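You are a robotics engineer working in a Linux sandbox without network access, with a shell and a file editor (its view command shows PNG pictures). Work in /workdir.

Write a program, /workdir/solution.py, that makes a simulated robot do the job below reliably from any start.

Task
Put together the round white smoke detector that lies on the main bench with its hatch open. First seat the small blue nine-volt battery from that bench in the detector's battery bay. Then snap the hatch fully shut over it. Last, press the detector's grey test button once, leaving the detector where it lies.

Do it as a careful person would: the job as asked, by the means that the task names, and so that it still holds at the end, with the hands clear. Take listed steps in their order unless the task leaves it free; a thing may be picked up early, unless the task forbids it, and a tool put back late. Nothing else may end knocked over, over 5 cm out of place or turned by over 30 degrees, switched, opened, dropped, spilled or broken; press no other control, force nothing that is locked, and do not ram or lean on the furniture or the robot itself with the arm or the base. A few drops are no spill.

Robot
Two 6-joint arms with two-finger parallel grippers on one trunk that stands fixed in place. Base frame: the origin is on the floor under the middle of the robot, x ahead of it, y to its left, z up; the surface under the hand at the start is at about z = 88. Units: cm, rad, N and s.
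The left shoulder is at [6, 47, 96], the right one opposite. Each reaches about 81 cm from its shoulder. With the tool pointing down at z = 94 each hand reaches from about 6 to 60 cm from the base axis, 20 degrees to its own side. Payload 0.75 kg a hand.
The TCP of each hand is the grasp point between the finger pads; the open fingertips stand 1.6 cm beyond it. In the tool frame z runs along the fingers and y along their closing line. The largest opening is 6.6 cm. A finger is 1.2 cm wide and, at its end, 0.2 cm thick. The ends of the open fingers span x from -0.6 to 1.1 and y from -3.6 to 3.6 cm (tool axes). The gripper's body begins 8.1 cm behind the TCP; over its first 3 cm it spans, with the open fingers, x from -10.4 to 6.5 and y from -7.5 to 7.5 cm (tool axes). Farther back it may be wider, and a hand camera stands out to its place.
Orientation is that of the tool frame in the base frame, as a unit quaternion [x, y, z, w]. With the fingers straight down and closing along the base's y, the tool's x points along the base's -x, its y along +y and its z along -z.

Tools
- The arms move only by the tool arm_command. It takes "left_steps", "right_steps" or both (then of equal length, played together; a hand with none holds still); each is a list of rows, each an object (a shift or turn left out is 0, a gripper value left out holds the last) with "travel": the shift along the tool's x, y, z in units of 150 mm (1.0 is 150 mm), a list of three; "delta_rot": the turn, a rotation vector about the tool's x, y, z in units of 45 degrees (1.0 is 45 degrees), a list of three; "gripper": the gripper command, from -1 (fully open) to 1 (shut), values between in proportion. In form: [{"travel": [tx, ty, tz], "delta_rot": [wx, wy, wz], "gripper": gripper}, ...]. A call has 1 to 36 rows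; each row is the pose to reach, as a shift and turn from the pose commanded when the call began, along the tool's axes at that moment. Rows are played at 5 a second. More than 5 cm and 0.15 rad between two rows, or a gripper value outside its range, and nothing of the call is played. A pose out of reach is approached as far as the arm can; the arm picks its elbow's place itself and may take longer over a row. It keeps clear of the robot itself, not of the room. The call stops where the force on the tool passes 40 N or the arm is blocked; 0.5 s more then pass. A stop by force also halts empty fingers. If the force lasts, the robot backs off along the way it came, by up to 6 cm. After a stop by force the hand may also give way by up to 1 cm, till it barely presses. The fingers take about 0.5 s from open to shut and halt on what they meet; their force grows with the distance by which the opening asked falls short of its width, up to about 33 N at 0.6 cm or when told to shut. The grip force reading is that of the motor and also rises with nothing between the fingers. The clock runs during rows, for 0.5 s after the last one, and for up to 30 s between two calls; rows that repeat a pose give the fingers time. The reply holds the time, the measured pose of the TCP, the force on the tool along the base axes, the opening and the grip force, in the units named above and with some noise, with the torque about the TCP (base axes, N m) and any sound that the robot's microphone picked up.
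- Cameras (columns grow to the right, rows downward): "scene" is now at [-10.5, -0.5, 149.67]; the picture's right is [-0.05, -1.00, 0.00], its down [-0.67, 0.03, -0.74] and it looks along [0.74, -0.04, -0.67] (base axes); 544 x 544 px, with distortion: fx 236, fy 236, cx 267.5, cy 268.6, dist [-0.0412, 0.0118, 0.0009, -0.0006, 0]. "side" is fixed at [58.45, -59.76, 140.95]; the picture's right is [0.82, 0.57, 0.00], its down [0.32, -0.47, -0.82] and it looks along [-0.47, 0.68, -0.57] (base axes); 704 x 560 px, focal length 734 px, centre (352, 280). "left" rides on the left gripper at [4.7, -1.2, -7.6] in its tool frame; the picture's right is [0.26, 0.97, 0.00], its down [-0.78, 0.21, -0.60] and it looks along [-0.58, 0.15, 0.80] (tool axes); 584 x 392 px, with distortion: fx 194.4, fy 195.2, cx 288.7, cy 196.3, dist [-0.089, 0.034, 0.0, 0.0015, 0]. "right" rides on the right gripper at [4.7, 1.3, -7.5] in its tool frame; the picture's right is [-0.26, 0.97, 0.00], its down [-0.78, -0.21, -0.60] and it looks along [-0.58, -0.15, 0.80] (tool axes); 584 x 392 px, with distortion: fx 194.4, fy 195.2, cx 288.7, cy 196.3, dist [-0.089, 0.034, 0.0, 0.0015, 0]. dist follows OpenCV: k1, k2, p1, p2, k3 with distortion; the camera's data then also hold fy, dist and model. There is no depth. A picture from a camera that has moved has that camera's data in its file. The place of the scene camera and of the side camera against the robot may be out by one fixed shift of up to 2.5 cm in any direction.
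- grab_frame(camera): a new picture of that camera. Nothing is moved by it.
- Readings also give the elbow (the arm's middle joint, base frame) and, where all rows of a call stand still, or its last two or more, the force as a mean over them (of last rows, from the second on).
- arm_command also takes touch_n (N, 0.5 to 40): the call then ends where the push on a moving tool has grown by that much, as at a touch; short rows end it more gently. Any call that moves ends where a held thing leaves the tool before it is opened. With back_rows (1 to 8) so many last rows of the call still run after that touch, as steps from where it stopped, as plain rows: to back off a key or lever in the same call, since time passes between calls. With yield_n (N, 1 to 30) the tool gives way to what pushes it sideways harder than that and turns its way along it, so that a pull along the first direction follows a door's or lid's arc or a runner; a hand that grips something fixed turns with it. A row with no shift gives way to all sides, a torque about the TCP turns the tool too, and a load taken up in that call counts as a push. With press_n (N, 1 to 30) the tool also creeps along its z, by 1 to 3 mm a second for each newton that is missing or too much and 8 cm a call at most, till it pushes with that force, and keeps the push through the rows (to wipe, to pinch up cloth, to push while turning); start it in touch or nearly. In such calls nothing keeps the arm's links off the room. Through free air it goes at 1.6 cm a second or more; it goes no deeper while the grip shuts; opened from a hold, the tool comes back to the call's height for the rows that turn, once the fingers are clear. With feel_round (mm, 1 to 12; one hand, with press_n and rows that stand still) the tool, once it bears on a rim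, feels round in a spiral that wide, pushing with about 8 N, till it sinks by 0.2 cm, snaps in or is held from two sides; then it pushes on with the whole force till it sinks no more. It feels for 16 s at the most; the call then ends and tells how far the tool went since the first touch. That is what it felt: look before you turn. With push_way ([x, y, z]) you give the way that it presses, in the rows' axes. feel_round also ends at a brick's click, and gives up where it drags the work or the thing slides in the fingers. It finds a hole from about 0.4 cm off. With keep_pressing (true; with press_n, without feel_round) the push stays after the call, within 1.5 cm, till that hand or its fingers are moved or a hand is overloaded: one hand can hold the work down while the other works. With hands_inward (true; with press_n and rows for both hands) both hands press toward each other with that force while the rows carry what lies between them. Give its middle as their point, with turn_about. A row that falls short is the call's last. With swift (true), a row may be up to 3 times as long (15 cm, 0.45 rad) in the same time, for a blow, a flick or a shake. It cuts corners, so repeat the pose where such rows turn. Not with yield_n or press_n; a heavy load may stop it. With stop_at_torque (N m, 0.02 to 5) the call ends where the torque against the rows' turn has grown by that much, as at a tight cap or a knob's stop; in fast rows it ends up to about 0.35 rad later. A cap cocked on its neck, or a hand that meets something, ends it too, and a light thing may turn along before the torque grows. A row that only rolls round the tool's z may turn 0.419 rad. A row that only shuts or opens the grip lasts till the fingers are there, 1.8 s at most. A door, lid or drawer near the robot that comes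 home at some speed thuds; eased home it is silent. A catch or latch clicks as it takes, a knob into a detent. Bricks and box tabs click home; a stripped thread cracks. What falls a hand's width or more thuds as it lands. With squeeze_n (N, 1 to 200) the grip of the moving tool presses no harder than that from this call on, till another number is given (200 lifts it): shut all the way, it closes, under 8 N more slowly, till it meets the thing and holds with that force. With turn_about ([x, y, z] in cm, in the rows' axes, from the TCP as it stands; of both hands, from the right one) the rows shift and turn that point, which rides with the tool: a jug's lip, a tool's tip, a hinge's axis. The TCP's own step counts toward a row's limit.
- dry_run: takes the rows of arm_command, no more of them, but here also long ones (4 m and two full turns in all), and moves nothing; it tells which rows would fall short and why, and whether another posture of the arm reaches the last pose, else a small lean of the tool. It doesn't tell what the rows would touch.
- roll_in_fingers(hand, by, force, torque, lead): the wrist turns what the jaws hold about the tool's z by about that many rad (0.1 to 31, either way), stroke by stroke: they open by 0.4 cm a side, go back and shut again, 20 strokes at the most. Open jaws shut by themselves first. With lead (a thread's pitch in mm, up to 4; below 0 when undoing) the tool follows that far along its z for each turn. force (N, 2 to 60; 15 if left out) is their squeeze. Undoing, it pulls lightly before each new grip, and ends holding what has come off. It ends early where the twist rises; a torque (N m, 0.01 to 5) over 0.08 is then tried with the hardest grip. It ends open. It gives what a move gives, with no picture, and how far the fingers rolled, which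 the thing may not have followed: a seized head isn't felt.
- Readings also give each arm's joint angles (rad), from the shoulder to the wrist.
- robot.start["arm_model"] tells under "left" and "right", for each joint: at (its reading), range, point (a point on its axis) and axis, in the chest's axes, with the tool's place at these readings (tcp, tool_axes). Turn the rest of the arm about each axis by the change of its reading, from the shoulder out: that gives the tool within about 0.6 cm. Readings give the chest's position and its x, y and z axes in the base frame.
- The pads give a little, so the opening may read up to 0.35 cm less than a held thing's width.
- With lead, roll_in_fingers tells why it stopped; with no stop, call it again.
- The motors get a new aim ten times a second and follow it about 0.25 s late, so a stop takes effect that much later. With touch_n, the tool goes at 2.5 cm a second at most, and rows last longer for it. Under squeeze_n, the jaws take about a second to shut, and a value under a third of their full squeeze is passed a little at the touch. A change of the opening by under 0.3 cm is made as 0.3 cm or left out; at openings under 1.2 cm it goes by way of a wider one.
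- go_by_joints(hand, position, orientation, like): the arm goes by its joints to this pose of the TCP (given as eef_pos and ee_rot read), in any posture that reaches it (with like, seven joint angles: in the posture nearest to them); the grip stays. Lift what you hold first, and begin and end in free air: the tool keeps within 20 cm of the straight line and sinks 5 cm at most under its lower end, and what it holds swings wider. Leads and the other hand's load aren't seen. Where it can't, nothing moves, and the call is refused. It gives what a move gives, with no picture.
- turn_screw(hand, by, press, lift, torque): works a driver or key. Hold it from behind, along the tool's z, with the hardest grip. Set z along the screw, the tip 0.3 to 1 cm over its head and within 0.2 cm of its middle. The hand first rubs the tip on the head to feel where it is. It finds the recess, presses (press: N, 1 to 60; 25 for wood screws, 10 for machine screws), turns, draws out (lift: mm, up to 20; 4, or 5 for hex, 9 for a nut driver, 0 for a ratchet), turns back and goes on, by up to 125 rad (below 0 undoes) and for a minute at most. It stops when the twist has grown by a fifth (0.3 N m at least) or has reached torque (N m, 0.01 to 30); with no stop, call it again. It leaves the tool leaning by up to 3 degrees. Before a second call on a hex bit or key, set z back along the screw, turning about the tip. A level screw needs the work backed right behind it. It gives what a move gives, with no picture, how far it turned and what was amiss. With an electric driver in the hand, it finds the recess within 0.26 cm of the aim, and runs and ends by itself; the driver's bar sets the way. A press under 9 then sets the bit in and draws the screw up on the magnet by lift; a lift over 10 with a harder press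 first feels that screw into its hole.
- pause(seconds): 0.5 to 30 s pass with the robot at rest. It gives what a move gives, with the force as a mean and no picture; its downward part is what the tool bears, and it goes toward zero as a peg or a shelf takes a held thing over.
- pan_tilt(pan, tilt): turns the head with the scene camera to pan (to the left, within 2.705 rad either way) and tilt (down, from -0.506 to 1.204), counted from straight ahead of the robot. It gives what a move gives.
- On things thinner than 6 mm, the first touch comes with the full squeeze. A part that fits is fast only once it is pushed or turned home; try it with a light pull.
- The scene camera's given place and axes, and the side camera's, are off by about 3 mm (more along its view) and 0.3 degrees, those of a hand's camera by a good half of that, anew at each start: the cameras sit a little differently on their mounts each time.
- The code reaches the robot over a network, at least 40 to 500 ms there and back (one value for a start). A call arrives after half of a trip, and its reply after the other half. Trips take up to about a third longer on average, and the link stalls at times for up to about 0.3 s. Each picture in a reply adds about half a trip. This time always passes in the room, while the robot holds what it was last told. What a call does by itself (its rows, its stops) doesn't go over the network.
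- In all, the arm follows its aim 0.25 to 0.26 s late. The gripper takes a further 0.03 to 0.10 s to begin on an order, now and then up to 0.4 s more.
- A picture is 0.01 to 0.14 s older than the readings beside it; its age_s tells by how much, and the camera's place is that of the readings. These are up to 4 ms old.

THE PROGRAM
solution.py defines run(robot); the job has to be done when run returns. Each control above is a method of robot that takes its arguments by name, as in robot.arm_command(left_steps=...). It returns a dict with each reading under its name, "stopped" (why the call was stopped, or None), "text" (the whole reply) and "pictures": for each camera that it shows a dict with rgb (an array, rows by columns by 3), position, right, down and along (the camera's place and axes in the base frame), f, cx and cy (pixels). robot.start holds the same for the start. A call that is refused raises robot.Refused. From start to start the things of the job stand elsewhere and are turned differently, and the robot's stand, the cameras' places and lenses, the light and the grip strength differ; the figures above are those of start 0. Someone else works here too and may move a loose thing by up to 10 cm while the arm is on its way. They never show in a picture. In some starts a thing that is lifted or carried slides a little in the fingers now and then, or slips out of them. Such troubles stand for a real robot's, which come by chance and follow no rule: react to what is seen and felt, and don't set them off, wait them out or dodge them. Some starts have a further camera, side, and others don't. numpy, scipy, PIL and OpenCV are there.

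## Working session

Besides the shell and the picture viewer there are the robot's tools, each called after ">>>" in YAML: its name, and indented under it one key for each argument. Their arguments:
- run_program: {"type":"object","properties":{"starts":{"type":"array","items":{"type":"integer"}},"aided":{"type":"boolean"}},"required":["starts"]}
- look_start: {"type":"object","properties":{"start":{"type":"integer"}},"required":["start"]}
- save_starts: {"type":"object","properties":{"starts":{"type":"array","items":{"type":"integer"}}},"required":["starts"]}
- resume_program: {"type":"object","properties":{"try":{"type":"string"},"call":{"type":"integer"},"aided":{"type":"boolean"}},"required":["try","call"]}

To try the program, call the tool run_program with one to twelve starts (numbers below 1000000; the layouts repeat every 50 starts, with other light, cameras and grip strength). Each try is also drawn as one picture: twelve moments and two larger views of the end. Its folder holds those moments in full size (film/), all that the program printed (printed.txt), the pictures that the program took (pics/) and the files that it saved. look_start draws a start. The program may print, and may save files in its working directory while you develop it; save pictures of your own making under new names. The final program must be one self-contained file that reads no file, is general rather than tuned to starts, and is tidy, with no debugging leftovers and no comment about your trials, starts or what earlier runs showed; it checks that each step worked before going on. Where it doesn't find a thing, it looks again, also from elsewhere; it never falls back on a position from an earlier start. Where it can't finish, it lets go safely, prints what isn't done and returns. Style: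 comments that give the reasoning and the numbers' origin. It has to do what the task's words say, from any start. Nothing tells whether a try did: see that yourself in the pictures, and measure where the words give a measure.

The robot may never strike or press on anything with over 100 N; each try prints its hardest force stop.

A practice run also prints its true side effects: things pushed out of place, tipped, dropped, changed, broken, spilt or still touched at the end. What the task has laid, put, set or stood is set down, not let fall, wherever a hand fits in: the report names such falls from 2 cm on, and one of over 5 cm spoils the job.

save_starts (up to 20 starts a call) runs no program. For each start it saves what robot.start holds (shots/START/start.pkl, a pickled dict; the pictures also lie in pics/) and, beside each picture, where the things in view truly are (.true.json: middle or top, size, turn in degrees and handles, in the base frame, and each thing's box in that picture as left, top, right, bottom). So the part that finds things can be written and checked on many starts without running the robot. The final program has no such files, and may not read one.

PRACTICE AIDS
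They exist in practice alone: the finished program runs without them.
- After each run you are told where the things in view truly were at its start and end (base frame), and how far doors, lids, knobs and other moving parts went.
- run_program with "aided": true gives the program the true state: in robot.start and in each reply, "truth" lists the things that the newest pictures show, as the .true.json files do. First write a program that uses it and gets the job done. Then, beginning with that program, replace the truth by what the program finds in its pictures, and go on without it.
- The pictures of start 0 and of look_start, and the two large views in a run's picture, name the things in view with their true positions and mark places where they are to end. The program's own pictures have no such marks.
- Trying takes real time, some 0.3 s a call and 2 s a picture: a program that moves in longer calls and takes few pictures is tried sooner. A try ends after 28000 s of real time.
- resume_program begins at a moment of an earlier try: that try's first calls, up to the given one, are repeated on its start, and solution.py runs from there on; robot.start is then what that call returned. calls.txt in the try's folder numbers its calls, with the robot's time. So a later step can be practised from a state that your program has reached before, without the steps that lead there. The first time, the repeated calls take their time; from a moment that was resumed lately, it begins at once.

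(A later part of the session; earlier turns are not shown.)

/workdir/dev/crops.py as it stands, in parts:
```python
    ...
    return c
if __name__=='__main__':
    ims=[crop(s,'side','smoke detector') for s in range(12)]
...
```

View /workdir/dev/a.png

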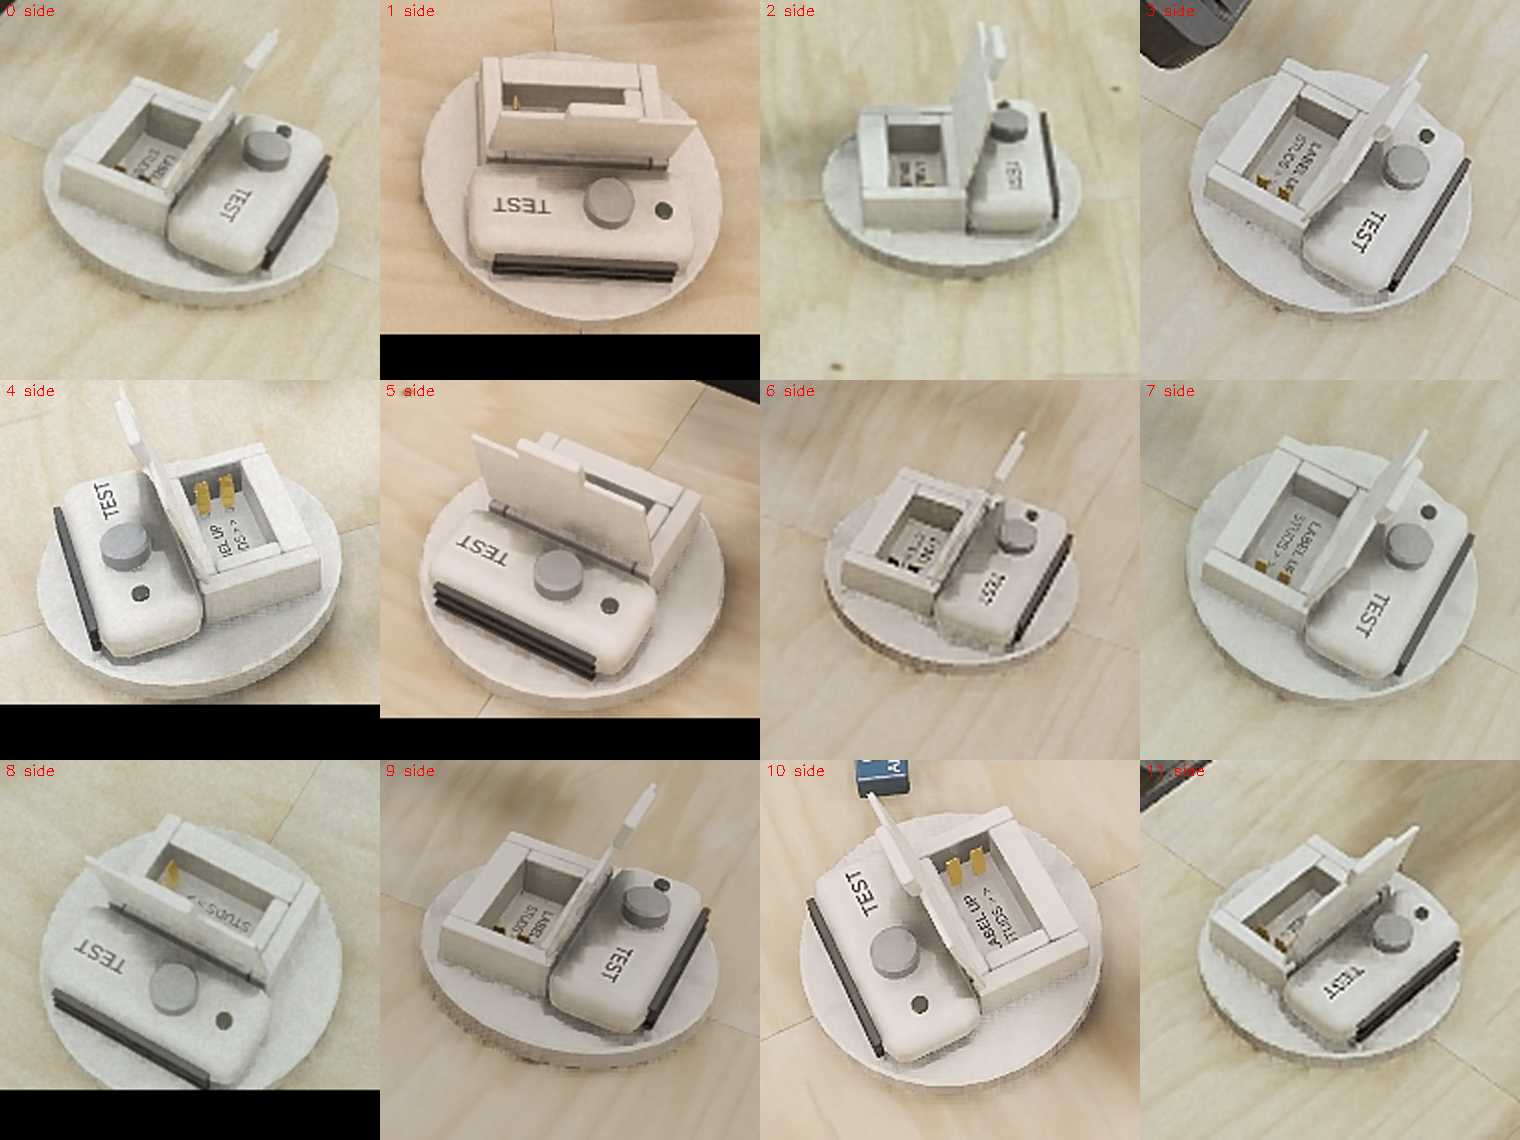

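View /workdir/dev/b.png

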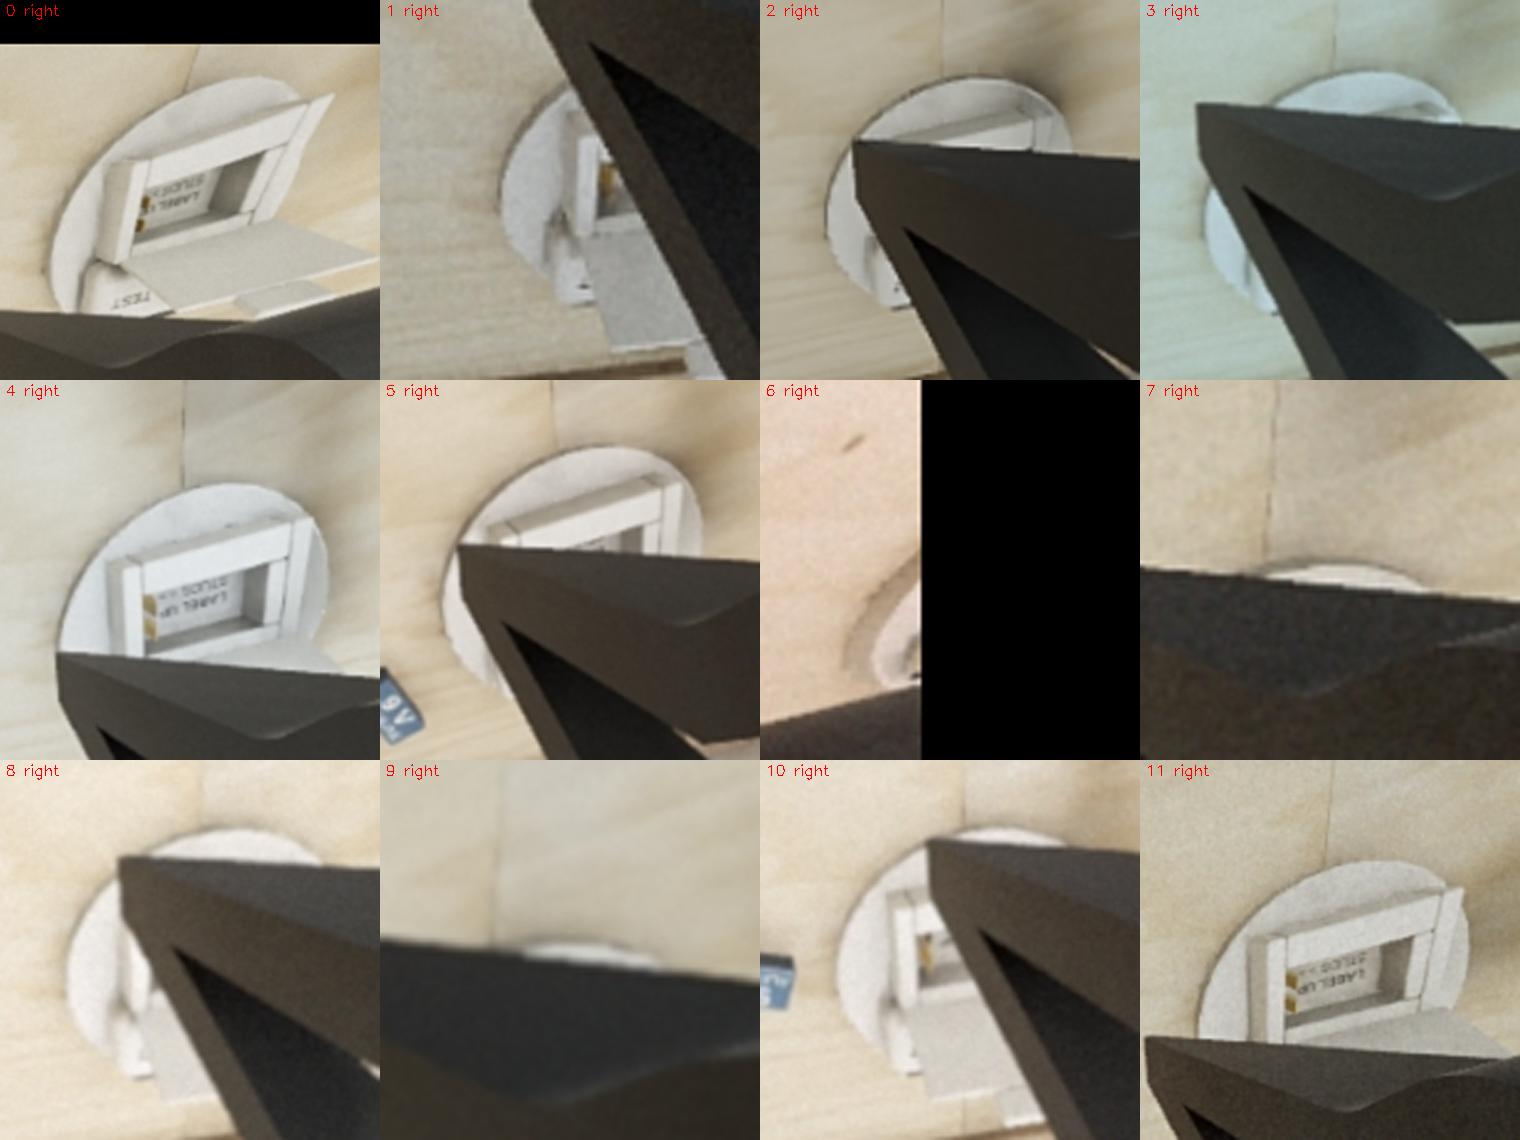

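View /workdir/dev/c.png

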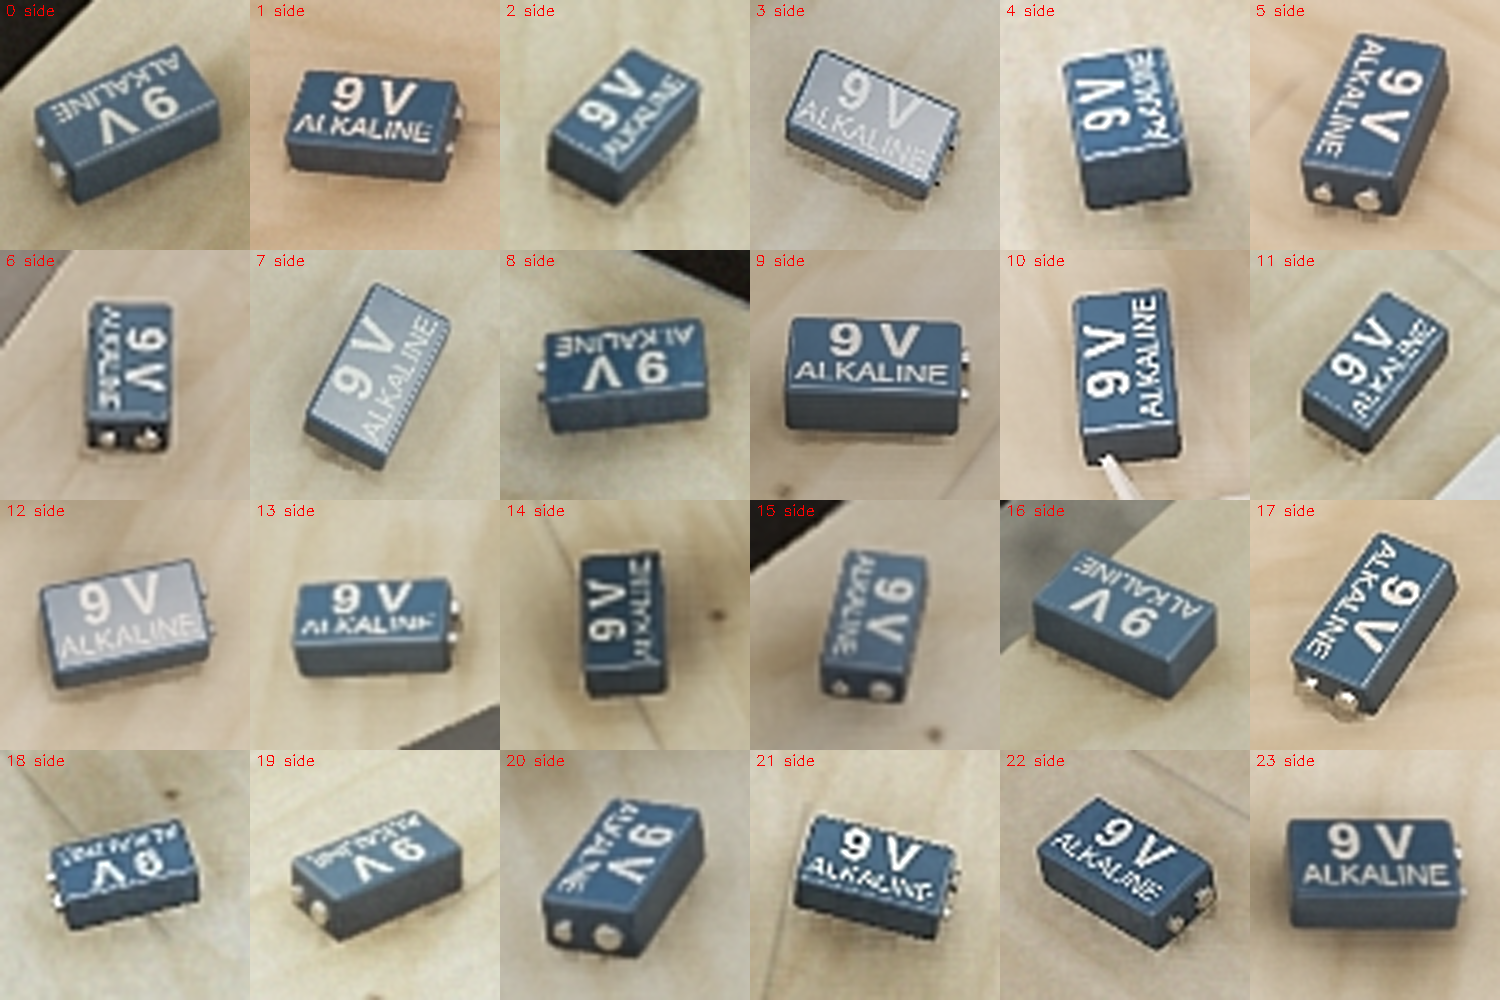

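```bash
cd /workdir; python3 - <<'E'
import pickle, numpy as np, cv2
L=lambda s,c: pickle.load(open(f'shots/{s}/start.pkl','rb'))['pictures'][c]['rgb']
ims=[cv2.resize(L(s,'side'),(704,560)) for s in (1,3,4,10)]
cv2.imwrite('dev/a.png',np.vstack([np.hstack(ims[:2]),np.hstack(ims[2:])])[:,:,::-1])
ims=[L(s,'scene') for s in (1,4,6,11,28,34)]
cv2.imwrite('dev/b.png',np.vstack([np.hstack(ims[:3]),np.hstack(ims[3:])])[:,:,::-1])
for s in range(0,40,3):
    d=pickle.load(open(f'shots/{s}/start.pkl','rb'))
    for c in ('scene','right'):
        p=d['pictures'][c]; print(s,c,p['rgb'].shape,p['position'],p['f'],p.get('fy'),p['cx'],p['cy'],p.get('dist'),p.get('model'))
E
```

```text
0 scene (544, 544, 3) [-10.5   -0.5  149.67] 236.0 236.0 267.5 268.6 [-0.0412  0.0118  0.0009 -0.0006  0.    ] radial
0 right (392, 584, 3) [ 29.83 -22.48 115.94] 194.4 195.2 288.7 196.3 [-0.089   0.034   0.      0.0015  0.    ] radial
3 scene (544, 544, 3) [-11.26   1.24 148.58] 234.3 234.3 267.5 268.6 [-0.0412  0.0118  0.0009 -0.0006  0.    ] radial
3 right (392, 584, 3) [ 22.89  -7.85 115.85] 194.4 195.2 288.7 196.3 [-0.089   0.034   0.      0.0015  0.    ] radial
6 scene (544, 544, 3) [-11.48   1.7  148.39] 241.8 241.8 267.5 268.6 [-0.0412  0.0118  0.0009 -0.0006  0.    ] radial
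6 right (392, 584, 3) [ 25.43 -45.77 123.34] 194.4 195.2 288.7 196.3 [-0.089   0.034   0.      0.0015  0.    ] radial
9 scene (544, 544, 3) [-11.72  -1.63 148.08] 221.0 221.0 267.5 268.6 [-0.0412  0.0118  0.0009 -0.0006  0.    ] radial
9 right (392, 584, 3) [ 21.88 -10.27 115.82] 194.4 195.2 288.7 196.3 [-0.089   0.034   0.      0.0015  0.    ] radial
12 scene (544, 544, 3) [-11.13  -3.64 149.7 ] 242.0 242.0 267.5 268.6 [-0.0412  0.0118  0.0009 -0.0006  0.    ] radial
12 right (392, 584, 3) [ 21.76 -10.84 115.88] 194.4 195.2 288.7 196.3 [-0.089   0.034   0.      0.0015  0.    ] radial
15 scene (544, 544, 3) [-11.23   0.71 148.55] 299.0 299.1 267.5 268.6 [-0.0412  0.0118  0.0009 -0.0006  0.    ] radial
15 right (392, 584, 3) [ 26.79 -14.81 115.88] 194.4 195.2 288.7 196.3 [-0.089   0.034   0.      0.0015  0.    ] radial
18 scene (544, 544, 3) [-1.2610e+01 -1.0000e-01  1.4695e+02] 225.8 225.8 267.5 268.6 [-0.0412  0.0118  0.0009 -0.0006  0.    ] radial
18 right (392, 584, 3) [ 21.71 -10.99 115.85] 194.4 195.2 288.7 196.3 [-0.089   0.034   0.      0.0015  0.    ] radial
21 scene (544, 544, 3) [-12.13  -2.44 147.81] 246.7 246.8 267.5 268.6 [-0.0412  0.0118  0.0009 -0.0006  0.    ] radial
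21 right (392, 584, 3) [ 21.9  -10.46 119.12] 194.4 195.2 288.7 196.3 [-0.089   0.034   0.      0.0015  0.    ] radial
24 scene (544, 544, 3) [-11.08   1.73 148.94] 261.0 261.1 267.5 268.6 [-0.0412  0.0118  0.0009 -0.0006  0.    ] radial
24 right (392, 584, 3) [ 21.98 -10.16 118.69] 194.4 195.2 288.7 196.3 [-0.089   0.034   0.      0.0015  0.    ] radial
27 scene (544, 544, 3) [-12.06   0.29 147.51] 293.9 294.0 267.5 268.6 [-0.0412  0.0118  0.0009 -0.0006  0.    ] radial
27 right (392, 584, 3) [ 23.26  -6.76 115.84] 194.4 195.2 288.7 196.3 [-0.089   0.034   0.      0.0015  0.    ] radial
30 scene (544, 544, 3) [-10.03   0.45 150.57] 287.4 287.4 267.5 268.6 [-0.0412  0.0118  0.0009 -0.0006  0.    ] radial
30 right (392, 584, 3) [ 26.28 -16.01 115.89] 194.4 195.2 288.7 196.3 [-0.089   0.034   0.      0.0015  0.    ] radial
33 scene (544, 544, 3) [-11.93  -0.57 147.68] 248.0 248.0 267.5 268.6 [-0.0412  0.0118  0.0009 -0.0006  0.    ] radial
33 right (392, 584, 3) [ 22.98  -7.54 115.81] 194.4 195.2 288.7 196.3 [-0.089   0.034   0.      0.0015  0.    ] radial
36 scene (544, 544, 3) [-11.35  -0.26 148.36] 284.4 284.5 267.5 268.6 [-0.0412  0.0118  0.0009 -0.0006  0.    ] radial
36 right (392, 584, 3) [ 2.4210e+01 -7.0000e-02  1.1559e+02] 194.4 195.2 288.7 196.3 [-0.089   0.034   0.      0.0015  0.    ] radial
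39 scene (544, 544, 3) [-10.93  -0.91 149.01] 267.1 267.1 267.5 268.6 [-0.0412  0.0118  0.0009 -0.0006  0.    ] radial
39 right (392, 584, 3) [ 26.49 -15.75 115.88] 194.4 195.2 288.7 196.3 [-0.089   0.034   0.      0.0015  0.    ] radial
```

View /workdir/dev/a.png

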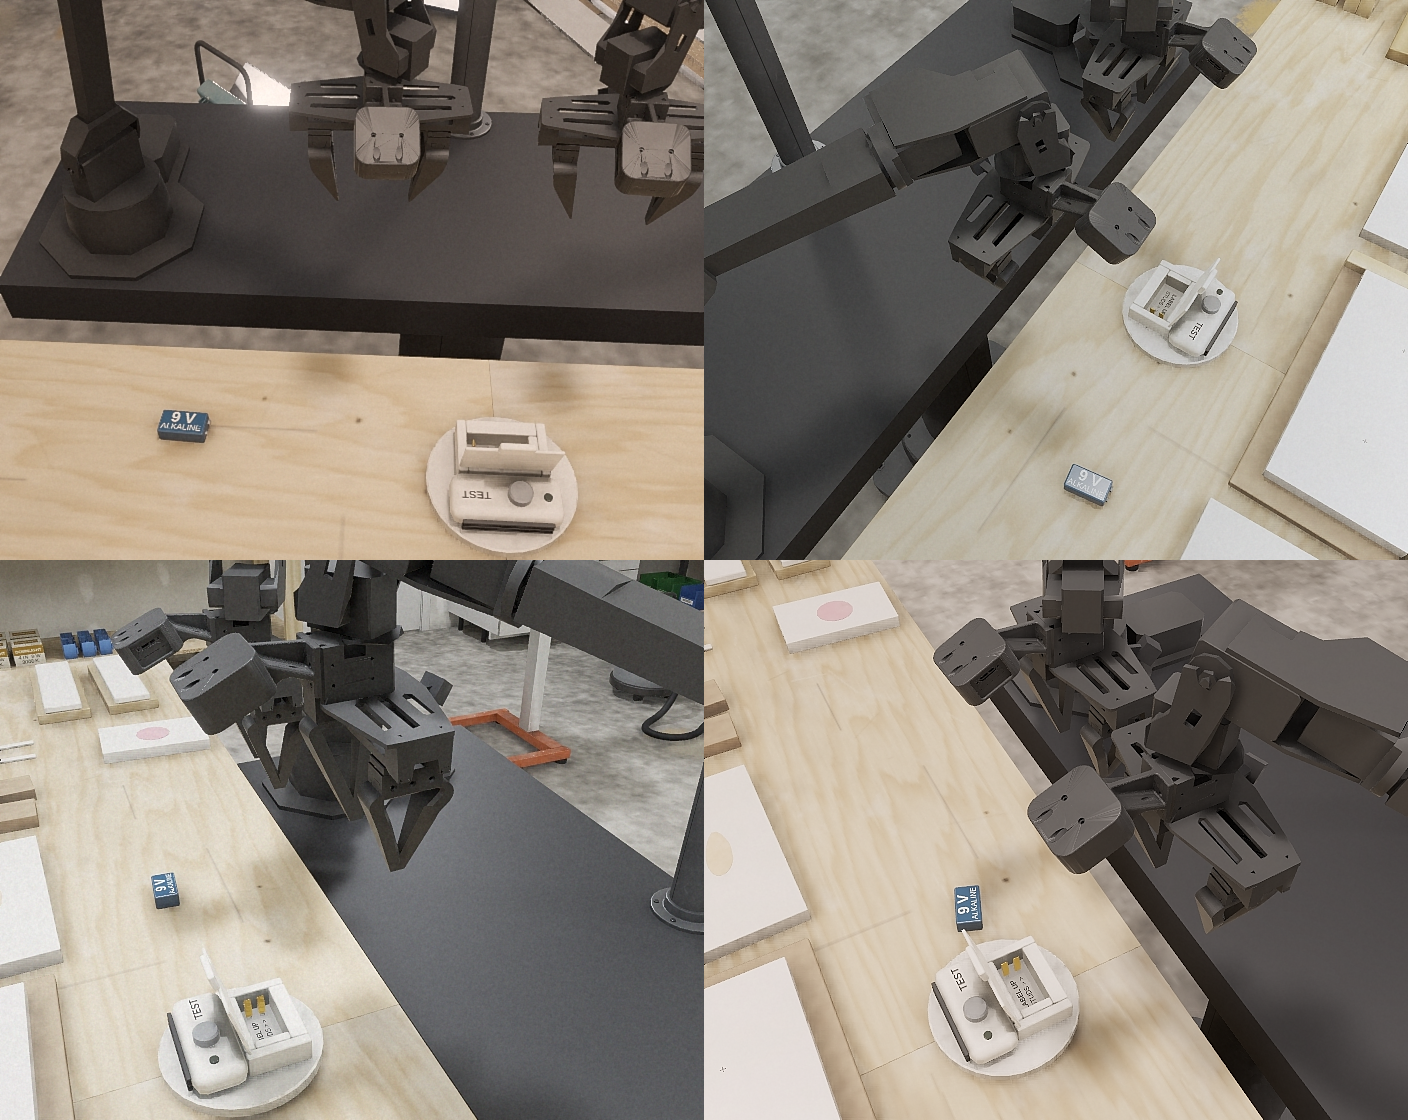

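View /workdir/dev/b.png

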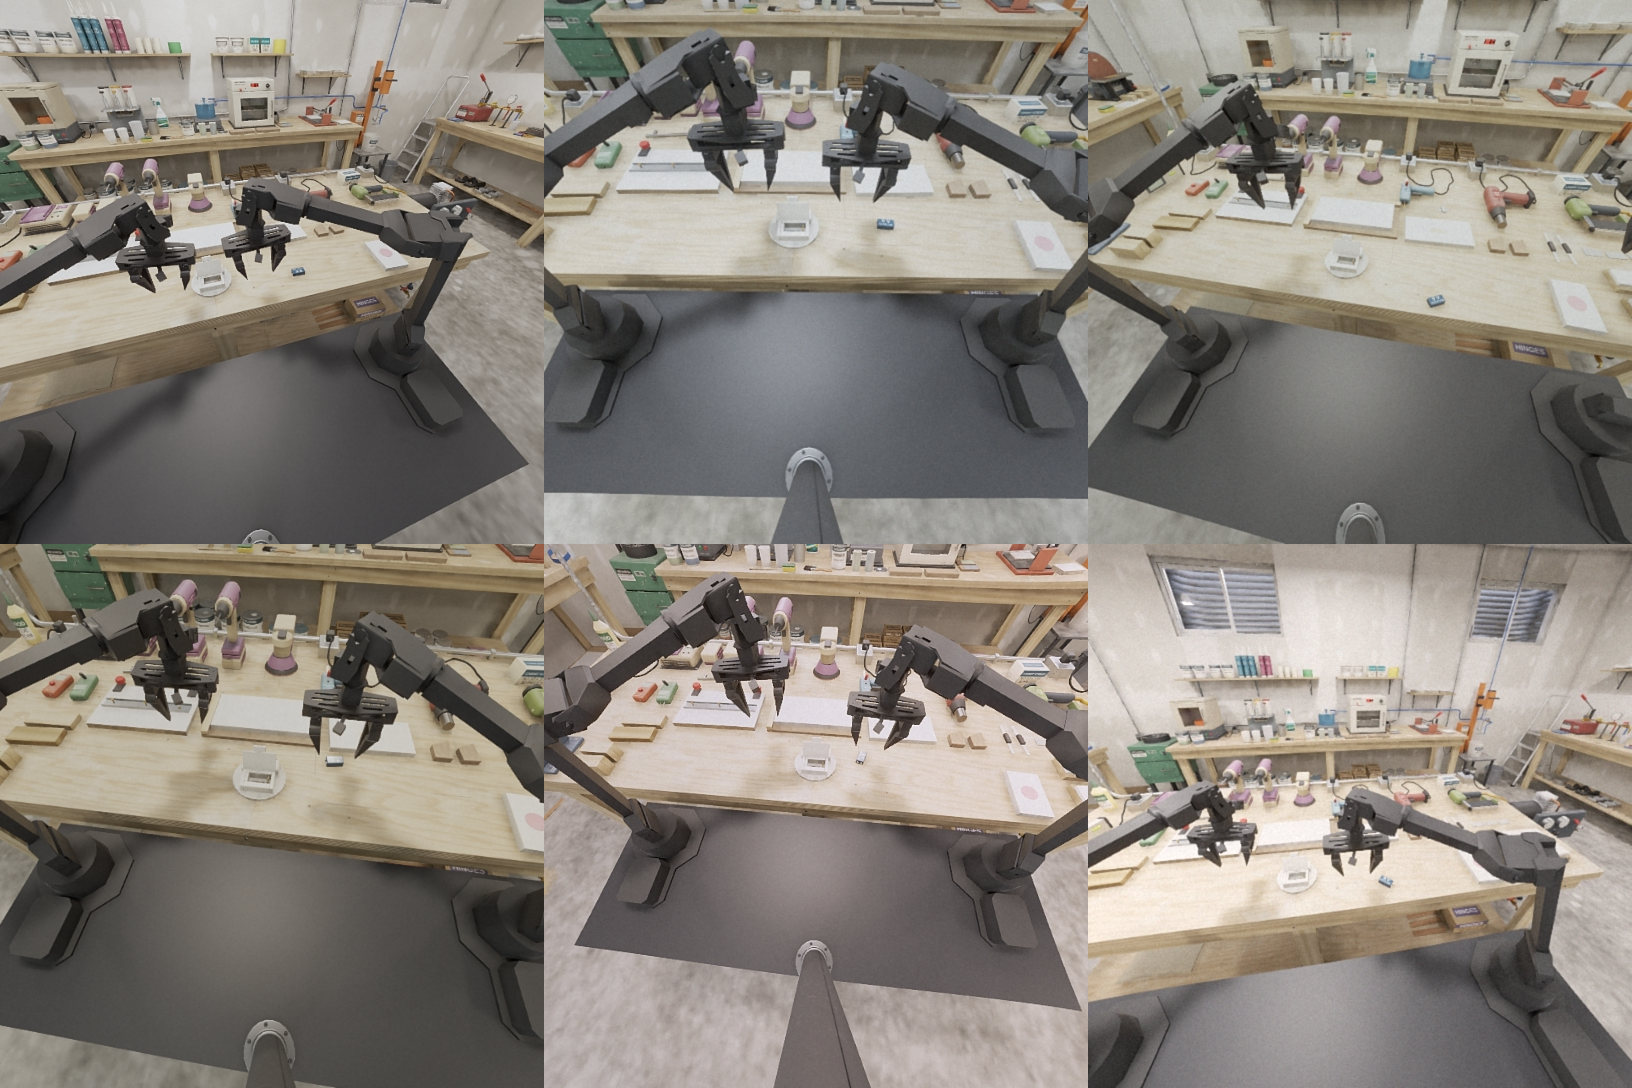

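```bash
cd /workdir; cat > dev/base0.py <<'E'
import pickle, time
import numpy as np
from scipy.spatial.transform import Rotation as Rot

def tool_R(yaw, tilt=0.0, roll=0.0):
    """tool x towards azimuth yaw (deg); tilt>0 lifts the +x (camera) side: z leans toward +x."""
    a=np.radians(yaw); x=np.array([np.cos(a),np.sin(a),0]); z=np.array([0,0,-1.]); y=np.cross(z,x)
    R=np.column_stack([x,y,z])
    return R@Rot.from_rotvec([0,np.radians(tilt),0]).as_matrix()@Rot.from_rotvec([np.radians(roll),0,0]).as_matrix()

class X:
    def __init__(s, robot):
        s.r=robot; s.last=robot.start; s.log=[]; s.n=0
    def pose(s,h):
        return np.array(s.last[h+'_eef_pos']), Rot.from_quat(s.last[h+'_ee_rot']).as_matrix()
    def call(s,name,tag='',**k):
        rep=getattr(s.r,name)(**k)
        if 'left_eef_pos' in rep: s.last=rep
        s.log.append((name,tag,k,rep)); return rep
    def rel(s,h,dp,dR=None,n=None,grip=None,hold=0,speed=2.0,**k):
        p,R=s.pose(h)
        t=R.T@np.asarray(dp,float); w=np.zeros(3) if dR is None else R.T@Rot.from_matrix(dR).as_rotvec()
        n=n or int(max(1,np.ceil(np.linalg.norm(t)/speed),np.ceil(np.linalg.norm(w)/0.13)))
        rows=[]
        for i in list(range(1,n+1))+[n]*hold:
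            row={'travel':(t*i/n/15).tolist(),'delta_rot':(w*i/n/(np.pi/4)).tolist()}
            if grip is not None: row['gripper']=grip
            rows.append(row)
        return s.call('arm_command',**{h+'_steps':rows},**k)
    def go(s,h,pt,Rt,it=1,**k):
        for i in range(it):
            p,R=s.pose(h)
            rep=s.rel(h,np.asarray(pt)-p,Rt@R.T,**k)
            p,R=s.pose(h)
            print(h,'go',np.round(pt,2),'err',np.round(p-pt,2),np.round(np.degrees(Rot.from_matrix(R@Rt.T).as_rotvec()),1),'F',rep[h+'_ft_force'],'t',rep['clock'],rep['stopped'],list(rep['pictures']))
        return rep
    def pic(s,c,tag=''):
        return s.call('grab_frame',tag=tag,camera=c)
    def save(s):
        pickle.dump((s.r.start,s.log),open('log.pkl','wb'))
def truth(rep):
    t=rep['truth']
    t=t['things'] if isinstance(t,dict) else t
    return {x['name']:x for x in t}
E
cat dev/base0.py - > solution.py <<'E'

def run(robot):
    x=X(robot)
    try:
        print(type(robot.start['truth']), [a for a in dir(robot) if not a.startswith('_')])
        T=truth(robot.start)
        bay=np.array(T['detector battery bay']['top']); bat=np.array(T['nine-volt battery']['centre'])
        rep=x.go('right',[30,-25,108],tool_R(180),2)
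        print(rep['text']); print(rep.keys())
        rep=x.pic('right'); print(rep['text']); print(rep.keys())
        for yaw,tilt,d in [(180,0,[0,0,13]),(180,0,[-3,0,9]),(180,0,[-3,0,5]),(135,0,[-3,0,10]),(90,0,[0,0,11]),(90,0,[0,0,6]),(90,0,[0,-3,5.5]),(90,0,[0,0,12]),(180,0,[-2,0,13]),(270,0,[0,0,12]),(270,0,[0,0,6]),(270,25,[0,0,9]),(270,25,[0,0,5.5]),(270,25,[0,0,14])]:
            x.go('left',bay+d,tool_R(yaw,tilt),2)
            x.pic('left',f'{yaw} {tilt} {d}')
            if d[2]<7: x.pic('side')
    finally:
        x.save()
E
```

```text
(no output)
```

>>> run_program:
  starts: [14]
  aided: true

```text
start 14: the program ran to its end; ended at 66 s after 50 calls; force stops 0; side effects: none; picture: runs/003_start14/film.png
truly, at the start (base frame, cm): nine-volt battery middle [34.3, -13.9, 88.8], turned -110.0 degrees; detector battery bay top [38.0, 9.9, 89.2], turned -90.0 degrees; battery hatch middle [41.1, 10.0, 94.8], turned to 105.0 degrees (shut 0.0, open 105.0); detector test button middle [43.0, 11.0, 92.2], slid to -0.0 (shut 0.0, open 0.4); battery contact springs middle [38.0, 7.5, 90.2], slid to -0.0 (shut 0.0, open 0.5); smoke detector middle [40.0, 10.0, 89.8], turned -90.0 degrees; filled trim board middle [60.0, -20.0, 88.9], turned -88.0 degrees; marked drawer front middle [64.0, 12.0, 90.1], turned -90.0 degrees
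truly, at the end (base frame, cm): nine-volt battery middle [34.3, -13.9, 88.8], turned -110.0 degrees; detector battery bay top [40.5, 9.6, 89.2], turned -90.0 degrees; battery hatch middle [43.6, 9.7, 94.8], turned to 105.0 degrees (shut 0.0, open 105.0); detector test button middle [45.5, 10.7, 92.2], slid to -0.0 (shut 0.0, open 0.4); battery contact springs middle [40.5, 7.2, 90.2], slid to -0.0 (shut 0.0, open 0.5); smoke detector middle [42.5, 9.7, 89.8], turned -90.0 degrees; marked drawer front middle [64.0, 12.0, 90.1], turned -90.0 degrees; mitred return piece middle [57.0, -40.0, 88.9], turned -90.0 degrees; filled trim board middle [60.0, -20.0, 88.9], turned -88.0 degrees; freshly filled sample board middle [35.0, -58.0, 88.9], turned -93.0 degrees; mitred return piece middle [57.0, -47.5, 88.9], turned -85.0 degrees
truly, parts that move: battery hatch turns from 0 (shut) to 105 (open) degrees: 105 at the start, 105 to 105 on the way, 105 at the end; detector test button slides from 0 (shut) to 4 (open) mm: -0 at the start, -0 to -0 on the way, -0 at the end; battery contact springs slides from 0 (shut) to 5 (open) mm: -0 at the start, -0 to -0 on the way, -0 at the end
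.  -0.3  0.1] F [14.9, -18.2, 4.1] t 12.3 None []
left go [35.   9.9 94.2] err [-0.15  0.11  1.35] [-1.1 -0.9  0.1] F [5.4, -7.5, 5.1] t 14.4 None []
left go [35.   9.9 94.2] err [-0.13  0.15  0.08] [-0.1  0.1 -0.3] F [-7.3, 9.0, -0.5] t 15.8 None []
left go [35.   9.9 99.2] err [ 0.13 -0.12 -0.82] [0.7 0.5 0.7] F [-10.2, 12.1, -7.8] t 19.5 None []
left go [35.   9.9 99.2] err [ 0.12 -0.1  -0.75] [ 0.6  0.5 -0.3] F [2.1, -3.0, -4.8] t 20.7 None []
left go [ 38.    9.9 100.2] err [-0.46  0.05  1.39] [-1.  -1.  -0.2] F [-15.6, 17.0, -9.4] t 23.8 None []
left go [ 38.    9.9 100.2] err [ 0.01 -0.05  0.18] [-0.2  0.  -0.3] F [-16.3, 17.1, -8.5] t 25.0 None []
left go [38.   9.9 95.2] err [ 0.16 -0.15  0.73] [-0.6 -0.5 -0.2] F [2.4, -3.5, 7.4] t 27.3 None []
left go [38.   9.9 95.2] err [ 0.07 -0.06 -0.09] [-0.1  0.1 -0.2] F [2.9, -3.3, 5.2] t 28.6 None []
left go [38.   6.9 94.7] err [ 0.22  0.65 -0.51] [0.6 0.7 0.4] F [-15.6, 19.6, -5.1] t 31.4 None []
left go [38.   6.9 94.7] err [-0.08 -0.13 -0.06] [ 0.5 -0.2  0.3] F [-15.6, 20.6, -5.9] t 32.7 None []
left go [ 38.    9.9 101.2] err [-0.19 -0.38 -2.21] [1.7 1.2 0. ] F [-2.7, 1.1, -8.6] t 36.0 None []
left go [ 38.    9.9 101.2] err [-0.07  0.06  0.13] [-0.2  0.3  0. ] F [-1.9, 1.4, -9.4] t 37.5 None []
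left go [ 36.    9.9 102.2] err [ 0.49 -0.04  0.32] [-0.6 -0.6 -0.3] F [17.0, -19.7, 6.1] t 42.0 None []
left go [ 36.    9.9 102.2] err [ 0.02 -0.03  0.05] [-0.2 -0.3 -0.2] F [16.1, -19.3, 5.8] t 43.2 None []
left go [ 38.    9.9 101.2] err [-0.7   0.23  1.47] [-1.1 -0.7 -0.3] F [-15.8, 17.1, -9.5] t 47.5 None []
left go [ 38.    9.9 101.2] err [-0.23  0.02  0.02] [-0.1  0.1  0.3] F [-12.9, 14.8, -5.9] t 48.7 None []
left go [38.   9.9 95.2] err [ 0.43 -0.21  0.56] [-0.5 -0.3  0.6] F [3.4, -4.4, 7.2] t 51.2 None []
left go [38.   9.9 95.2] err [ 0.15  0.15 -0.54] [ 0.2  0.2 -0.1] F [4.8, -5.9, 5.0] t 52.6 None []
left go [38.   9.9 98.2] err [-0.02 -0.11 -1.25] [ 1.7  0.8 -0.4] F [14.4, -14.2, 2.4] t 56.0 None []
left go [38.   9.9 98.2] err [-0.06  0.   -0.14] [ 0.   0.5 -0. ] F [12.8, -13.1, 1.5] t 57.2 None []
left go [38.   9.9 94.7] err [ 0.13 -0.12  1.74] [-1.6 -1.2  0.1] F [2.9, -4.8, 6.6] t 59.3 None []
left go [38.   9.9 94.7] err [0.1  0.09 0.27] [-0.5 -0.6  0.2] F [2.7, -1.7, 6.3] t 60.6 None []
left go [ 38.    9.9 103.2] err [ 0.06  0.11 -2.33] [ 2.   2.1 -0.1] F [-3.0, 1.2, -9.7] t 64.1 None []
left go [ 38.    9.9 103.2] err [ 0.12  0.04 -0.08] [0.3 0.1 0.1] F [-1.8, 0.1, -9.1] t 65.5 None []
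```

```bash
cd /workdir; ls -R runs/003_start14 | head -120 | tr '\n' ' '; head -c 3800 runs/003_start14/printed.txt; cat runs/003_start14/calls.txt | head -8
```

```text
runs/003_start14: calls.txt film film.png log.pkl pics printed.txt solution.py  runs/003_start14/film: 00_0s.png 01_7s.png 02_12s.png 03_20s.png 04_25s.png 05_31s.png 06_43s.png 07_49s.png 08_54s.png 09_59s.png 10_65s.png 11_66s.png  runs/003_start14/pics: 000_left.json 000_left.png 000_right.json 000_right.png 000_scene.json 000_scene.png 000_side.json 000_side.png 003_right.json 003_right.png 007_left.json 007_left.png 011_left.json 011_left.png 014_left.json 014_left.png 015_side.json 015_side.png 019_left.json 019_left.png 023_left.json 023_left.png 026_left.json 026_left.png 027_side.json 027_side.png 031_left.json 031_left.png 032_side.json 032_side.png 036_left.json 036_left.png 040_left.json 040_left.png 044_left.json 044_left.png 047_left.json 047_left.png 048_side.json 048_side.png 052_left.json 052_left.png 056_left.json 056_left.png 057_side.json 057_side.png 061_left.json 061_left.png <class 'list'> ['Refused', 'start']
right go [ 30 -25 108] err [ 0.16  0.28 -0.26] [-0.3  0.5  0.1] F [10.8, 10.1, 7.8] t 2.6 None []
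right go [ 30 -25 108] err [ 0.15 -0.04 -0.04] [0.1 0.2 0. ] F [10.1, 11.1, 7.6] t 3.9 None []
clock: 3.9
left_eef_pos: [30.07, 18.73, 111.2]
left_ee_rot: [0.0, 1.0, 0.004, -0.004]
left_ft_force: [-1.5, 1.4, -1.6]
left_ft_torque: [0.03, -0.16, 0.03]
left_finger_gap: 6.6
left_gripper_force: 0.0
left_joint angles: [0.864, 0.065, 0.0, 1.318, 0.003, 1.77, 0.864]
left_elbow: [11.11, 40.99, 125.51]
right_eef_pos: [30.15, -25.04, 107.96]
right_ee_rot: [0.0, 1.0, 0.001, -0.002]
right_ft_force: [10.1, 11.1, 7.6]
right_ft_torque: [-0.22, 0.15, -0.02]
right_finger_gap: 6.6
right_gripper_force: 0.2
right_joint angles: [0.735, -0.106, 0.0, 1.628, 0.005, 1.621, 0.733]
right_elbow: [8.0, -45.19, 126.51]
right joints allow a turn about the tool's z of: [2.269, -3.665]
chest position: [0.01, 0.01, 96.01]
chest axes: [[1.0, 0.0, 0.0], [0.0, 1.0, 0.0], [0.0, 0.0, 1.0]]
head pan, tilt: [0.045, 0.965]
dict_keys(['stopped', 'text', 'clock', 'left_eef_pos', 'left_ee_rot', 'left_ft_force', 'left_ft_torque', 'left_finger_gap', 'left_gripper_force', 'left_joint angles', 'left_elbow', 'right_eef_pos', 'right_ee_rot', 'right_ft_force', 'right_ft_torque', 'right_finger_gap', 'right_gripper_force', 'right_joint angles', 'right_elbow', "right joints allow a turn about the tool's z of", 'chest position', 'chest axes', 'head pan, tilt', 'truth', 'pictures'])
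taken
dict_keys(['stopped', 'text', 'taken', 'truth', 'pictures'])
left go [ 38.    9.9 102.2] err [-0.28  0.1   0.02] [0.1 0.2 0. ] F [-15.0, 17.4, -9.6] t 7.2 None []
left go [ 38.    9.9 102.2] err [0.06 0.03 0.05] [-0.1  0.   0. ] F [-16.4, 17.6, -7.9] t 8.4 None []
left go [35.   9.9 98.2] err [ 0.59 -0.32 -1.21] [1.  0.8 0. ] F [16.1, -18.6, 2.7] t 11.0 None []
left go [35.   9.9 98.2] err [-0.1   0.08 -0.03] [-0.  -0.3  0.1] F [14.9, -18.2, 4.1] t 12.3 None []
left go [35.   9.9 94.2] err [-0.15  0.11  1.35] [-1.1 -0.9  0.1] F [5.4, -7.5, 5.1] t 14.4 None []
left go [35.   9.9 94.2] err [-0.13  0.15  0.08] [-0.1  0.1 -0.3] F [-7.3, 9.0, -0.5] t 15.8 None []
left go [35.   9.9 99.2] err [ 0.13 -0.12 -0.82] [0.7 0.5 0.7] F [-10.2, 12.1, -7.8] t 19.5 None []
left go [35.   9.9 99.2] err [ 0.12 -0.1  -0.75] [ 0.6  0.5 -0.3] F [2.1, -3.0, -4.8] t 20.7 None []
left go [ 38.    9.9 100.2] err [-0.46  0.05  1.39] [-1.  -1.  -0.2] F [-15.6, 17.0, -9.4] t 23.8 None []
left go [ 38.    9.9 100.2] err [ 0.01 -0.05  0.18] [-0.2  0.  -0.3] F [-16.3, 17.1, -8.5] t 25.0 None []
left go [38.   9.9 95.2] err [ 0.16 -0.15  0.73] [-0.6 -0.5 -0.2] F [2.4, -3.5, 7.4] t 27.3 None []
left go [38.   9.9 95.2] err [ 0.07 -0.06 -0.09] [-0.1  0.1 -0.2] F [2.9, -3.3, 5.2] t 28.6 None []
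left go [38.   6.9 94.7] err [ 0.22  0.65 -0.51] [0.6 0.7 0.4] F [-15.6, 19.6, -5.1] t 31.4 None []
left go [38.   6.9 94.7] err [-0.08 -0.13 -0.06] [ 0.5 -0.2  0.3] F [-15.6, 20.6, -5.9] t 32.7 None []
left go [ 38.    9.9 101.2] err [-0.19 -0.38 -2.21] [1.7 1.2 0. ] F [-2.7, 1.1, -8.6] t 36.0 None []
left go [ 38.    9.9 101.2] err [-0.07  0.06  0.13] [-0.2  0.3  0. ] F [-1.9, 1.4, -9.4] t 37.5 None []
left go [ 36.    9.9 102.2] err [ 0.49 -0.04  0.32] [-0.6 -0.6 -0.3] F [17.0, -19.7, 6.1] t 42.0 None []
left go [ 36.    9.9 102.2] err [ 0.02 -0.03  0.05] [-0.2 -0.3 -0.2] F [16.1, -19.3, 5.8] t 43.2 None []
left go [ 38.    9.9 101.2] err [-0.7   0.23  1.47] [-1.1 -0.7 -0.3] F [-15.8, 17.1, -9.5] t 47.5 None []
left go [ 38.    9.9 101.2] err [-0.23  0.02  0.02] [-0.1  0.1  0.3] F [-12.9, 14.8, -5.9] t 48.7 None []
left go [38.   9.9 95.2] err [ 0.43 -0.21  0.56] [-0.5 -0.3  0.6] F [3.4, -4.4, 7.2] t 51.2 None []
left go [38.   9.9 95.2] err [ 0.15  0.15 -0.54] [ 0.2  0.2 -0.1] F [4.8, -5.9, 5.0] t 52.6 None []
le1 2.6 s arm_command
2 3.9 s arm_command
3 4.4 s grab_frame
4 7.2 s arm_command
5 8.4 s arm_command
6 9.1 s grab_frame
7 11.0 s arm_command
8 12.3 s arm_command
```

View /workdir/runs/003_start14/film.png

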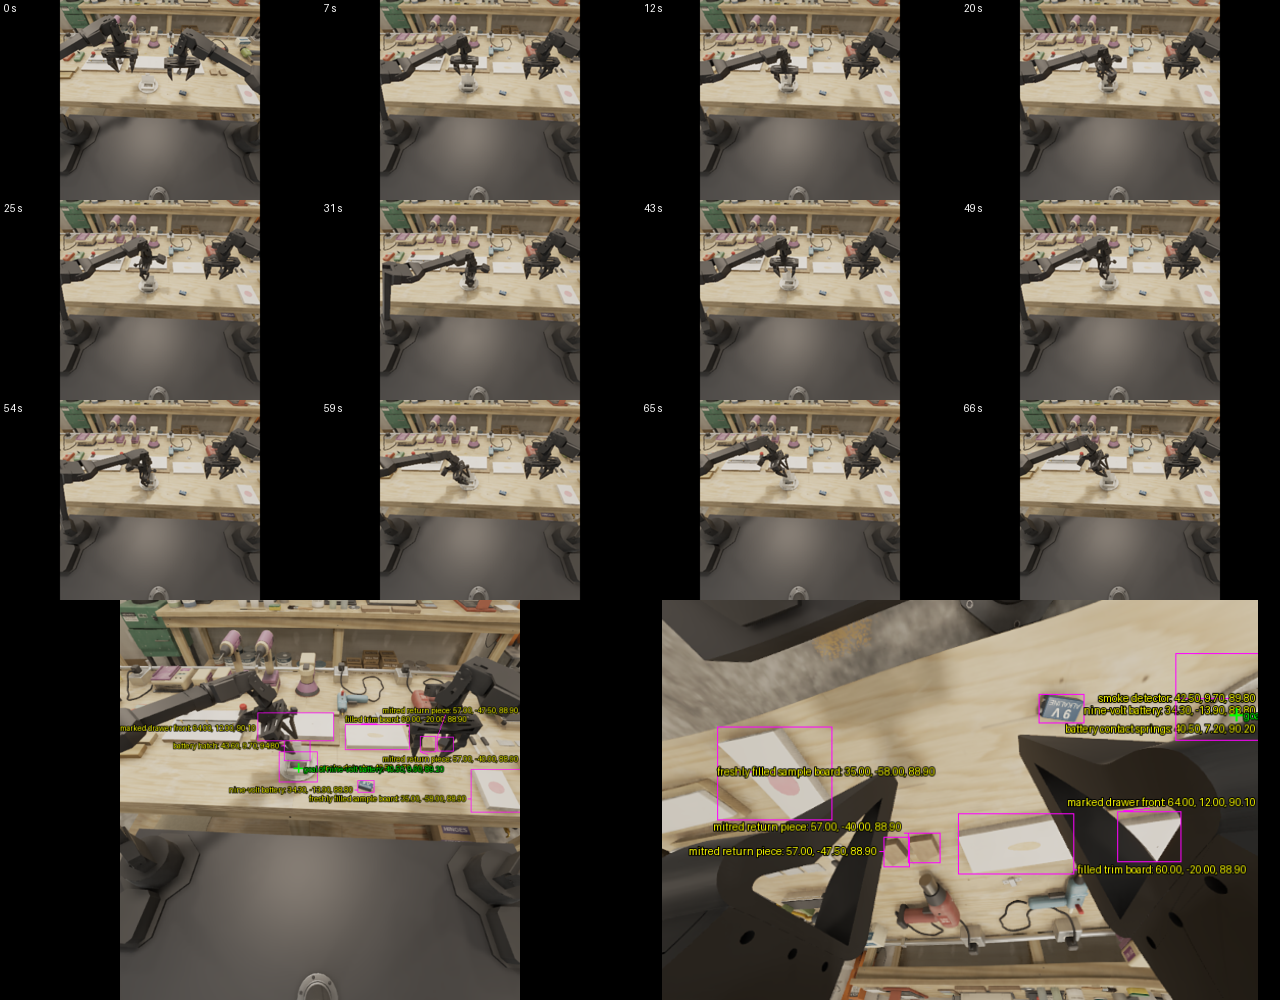

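```bash
cd /workdir; cat > dev/sheet.py <<'E'
import sys, pickle, numpy as np, cv2
def load(run):
    return pickle.load(open(f'{run}/log.pkl','rb'))
def sheet(ims,cols,out,w=None):
    w=w or ims[0].shape[1]; h=int(round(ims[0].shape[0]*w/ims[0].shape[1]))
    ims=[cv2.resize(i,(w,h),interpolation=cv2.INTER_AREA if i.shape[1]>w else cv2.INTER_CUBIC) for i in ims]
    while len(ims)%cols: ims.append(np.zeros_like(ims[0]))
    cv2.imwrite(out,np.vstack([np.hstack(ims[i:i+cols]) for i in range(0,len(ims),cols)])[:,:,::-1])
def label(im,t):
    im=np.ascontiguousarray(im).copy(); cv2.putText(im,t,(4,14),0,0.45,(255,0,0),1); return im
if __name__=='__main__':
    run,cam,cols=sys.argv[1],sys.argv[2],int(sys.argv[3])
    st,log=load(run)
    ims=[label(rep['pictures'][cam]['rgb'],f'{i} {tag}') for i,(n,tag,k,rep) in enumerate(log) if cam in rep['pictures']]
    if len(sys.argv)>5: ims=eval('ims['+sys.argv[5]+']')
    sheet(ims,cols,'dev/a.png',int(sys.argv[4]) if len(sys.argv)>4 else None)
E
python3 dev/sheet.py runs/003_start14 left 3 560; python3 - <<'E'
import pickle
st,log=pickle.load(open('/workdir/runs/003_start14/log.pkl','rb'))
for i,(n,tag,k,rep) in enumerate(log):
    if n=='grab_frame': print(i,tag,[(t['name'][:5],t['centre']) for t in rep['truth'] if t['name']=='smoke detector'])
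E
```

```text
2  [('smoke', [40.0, 10.0, 89.8])]
5 180 0 [0, 0, 13] [('smoke', [40.0, 10.0, 89.8])]
8 180 0 [-3, 0, 9] [('smoke', [40.0, 10.0, 89.8])]
11 180 0 [-3, 0, 5] [('smoke', [40.0, 10.0, 89.8])]
12  [('smoke', [40.0, 10.0, 89.8])]
15 135 0 [-3, 0, 10] [('smoke', [40.0, 10.0, 89.8])]
18 90 0 [0, 0, 11] [('smoke', [40.0, 10.0, 89.8])]
21 90 0 [0, 0, 6] [('smoke', [42.0, 9.9, 89.8])]
22  [('smoke', [42.0, 9.9, 89.8])]
25 90 0 [0, -3, 5.5] [('smoke', [42.5, 9.7, 89.8])]
26  [('smoke', [42.5, 9.7, 89.8])]
29 90 0 [0, 0, 12] [('smoke', [42.5, 9.7, 89.8])]
32 180 0 [-2, 0, 13] [('smoke', [42.5, 9.7, 89.8])]
35 270 0 [0, 0, 12] [('smoke', [42.5, 9.7, 89.8])]
38 270 0 [0, 0, 6] [('smoke', [42.5, 9.7, 89.8])]
39  [('smoke', [42.5, 9.7, 89.8])]
42 270 25 [0, 0, 9] [('smoke', [42.5, 9.7, 89.8])]
45 270 25 [0, 0, 5.5] [('smoke', [42.5, 9.7, 89.8])]
46  [('smoke', [42.5, 9.7, 89.8])]
49 270 25 [0, 0, 14] [('smoke', [42.5, 9.7, 89.8])]
```

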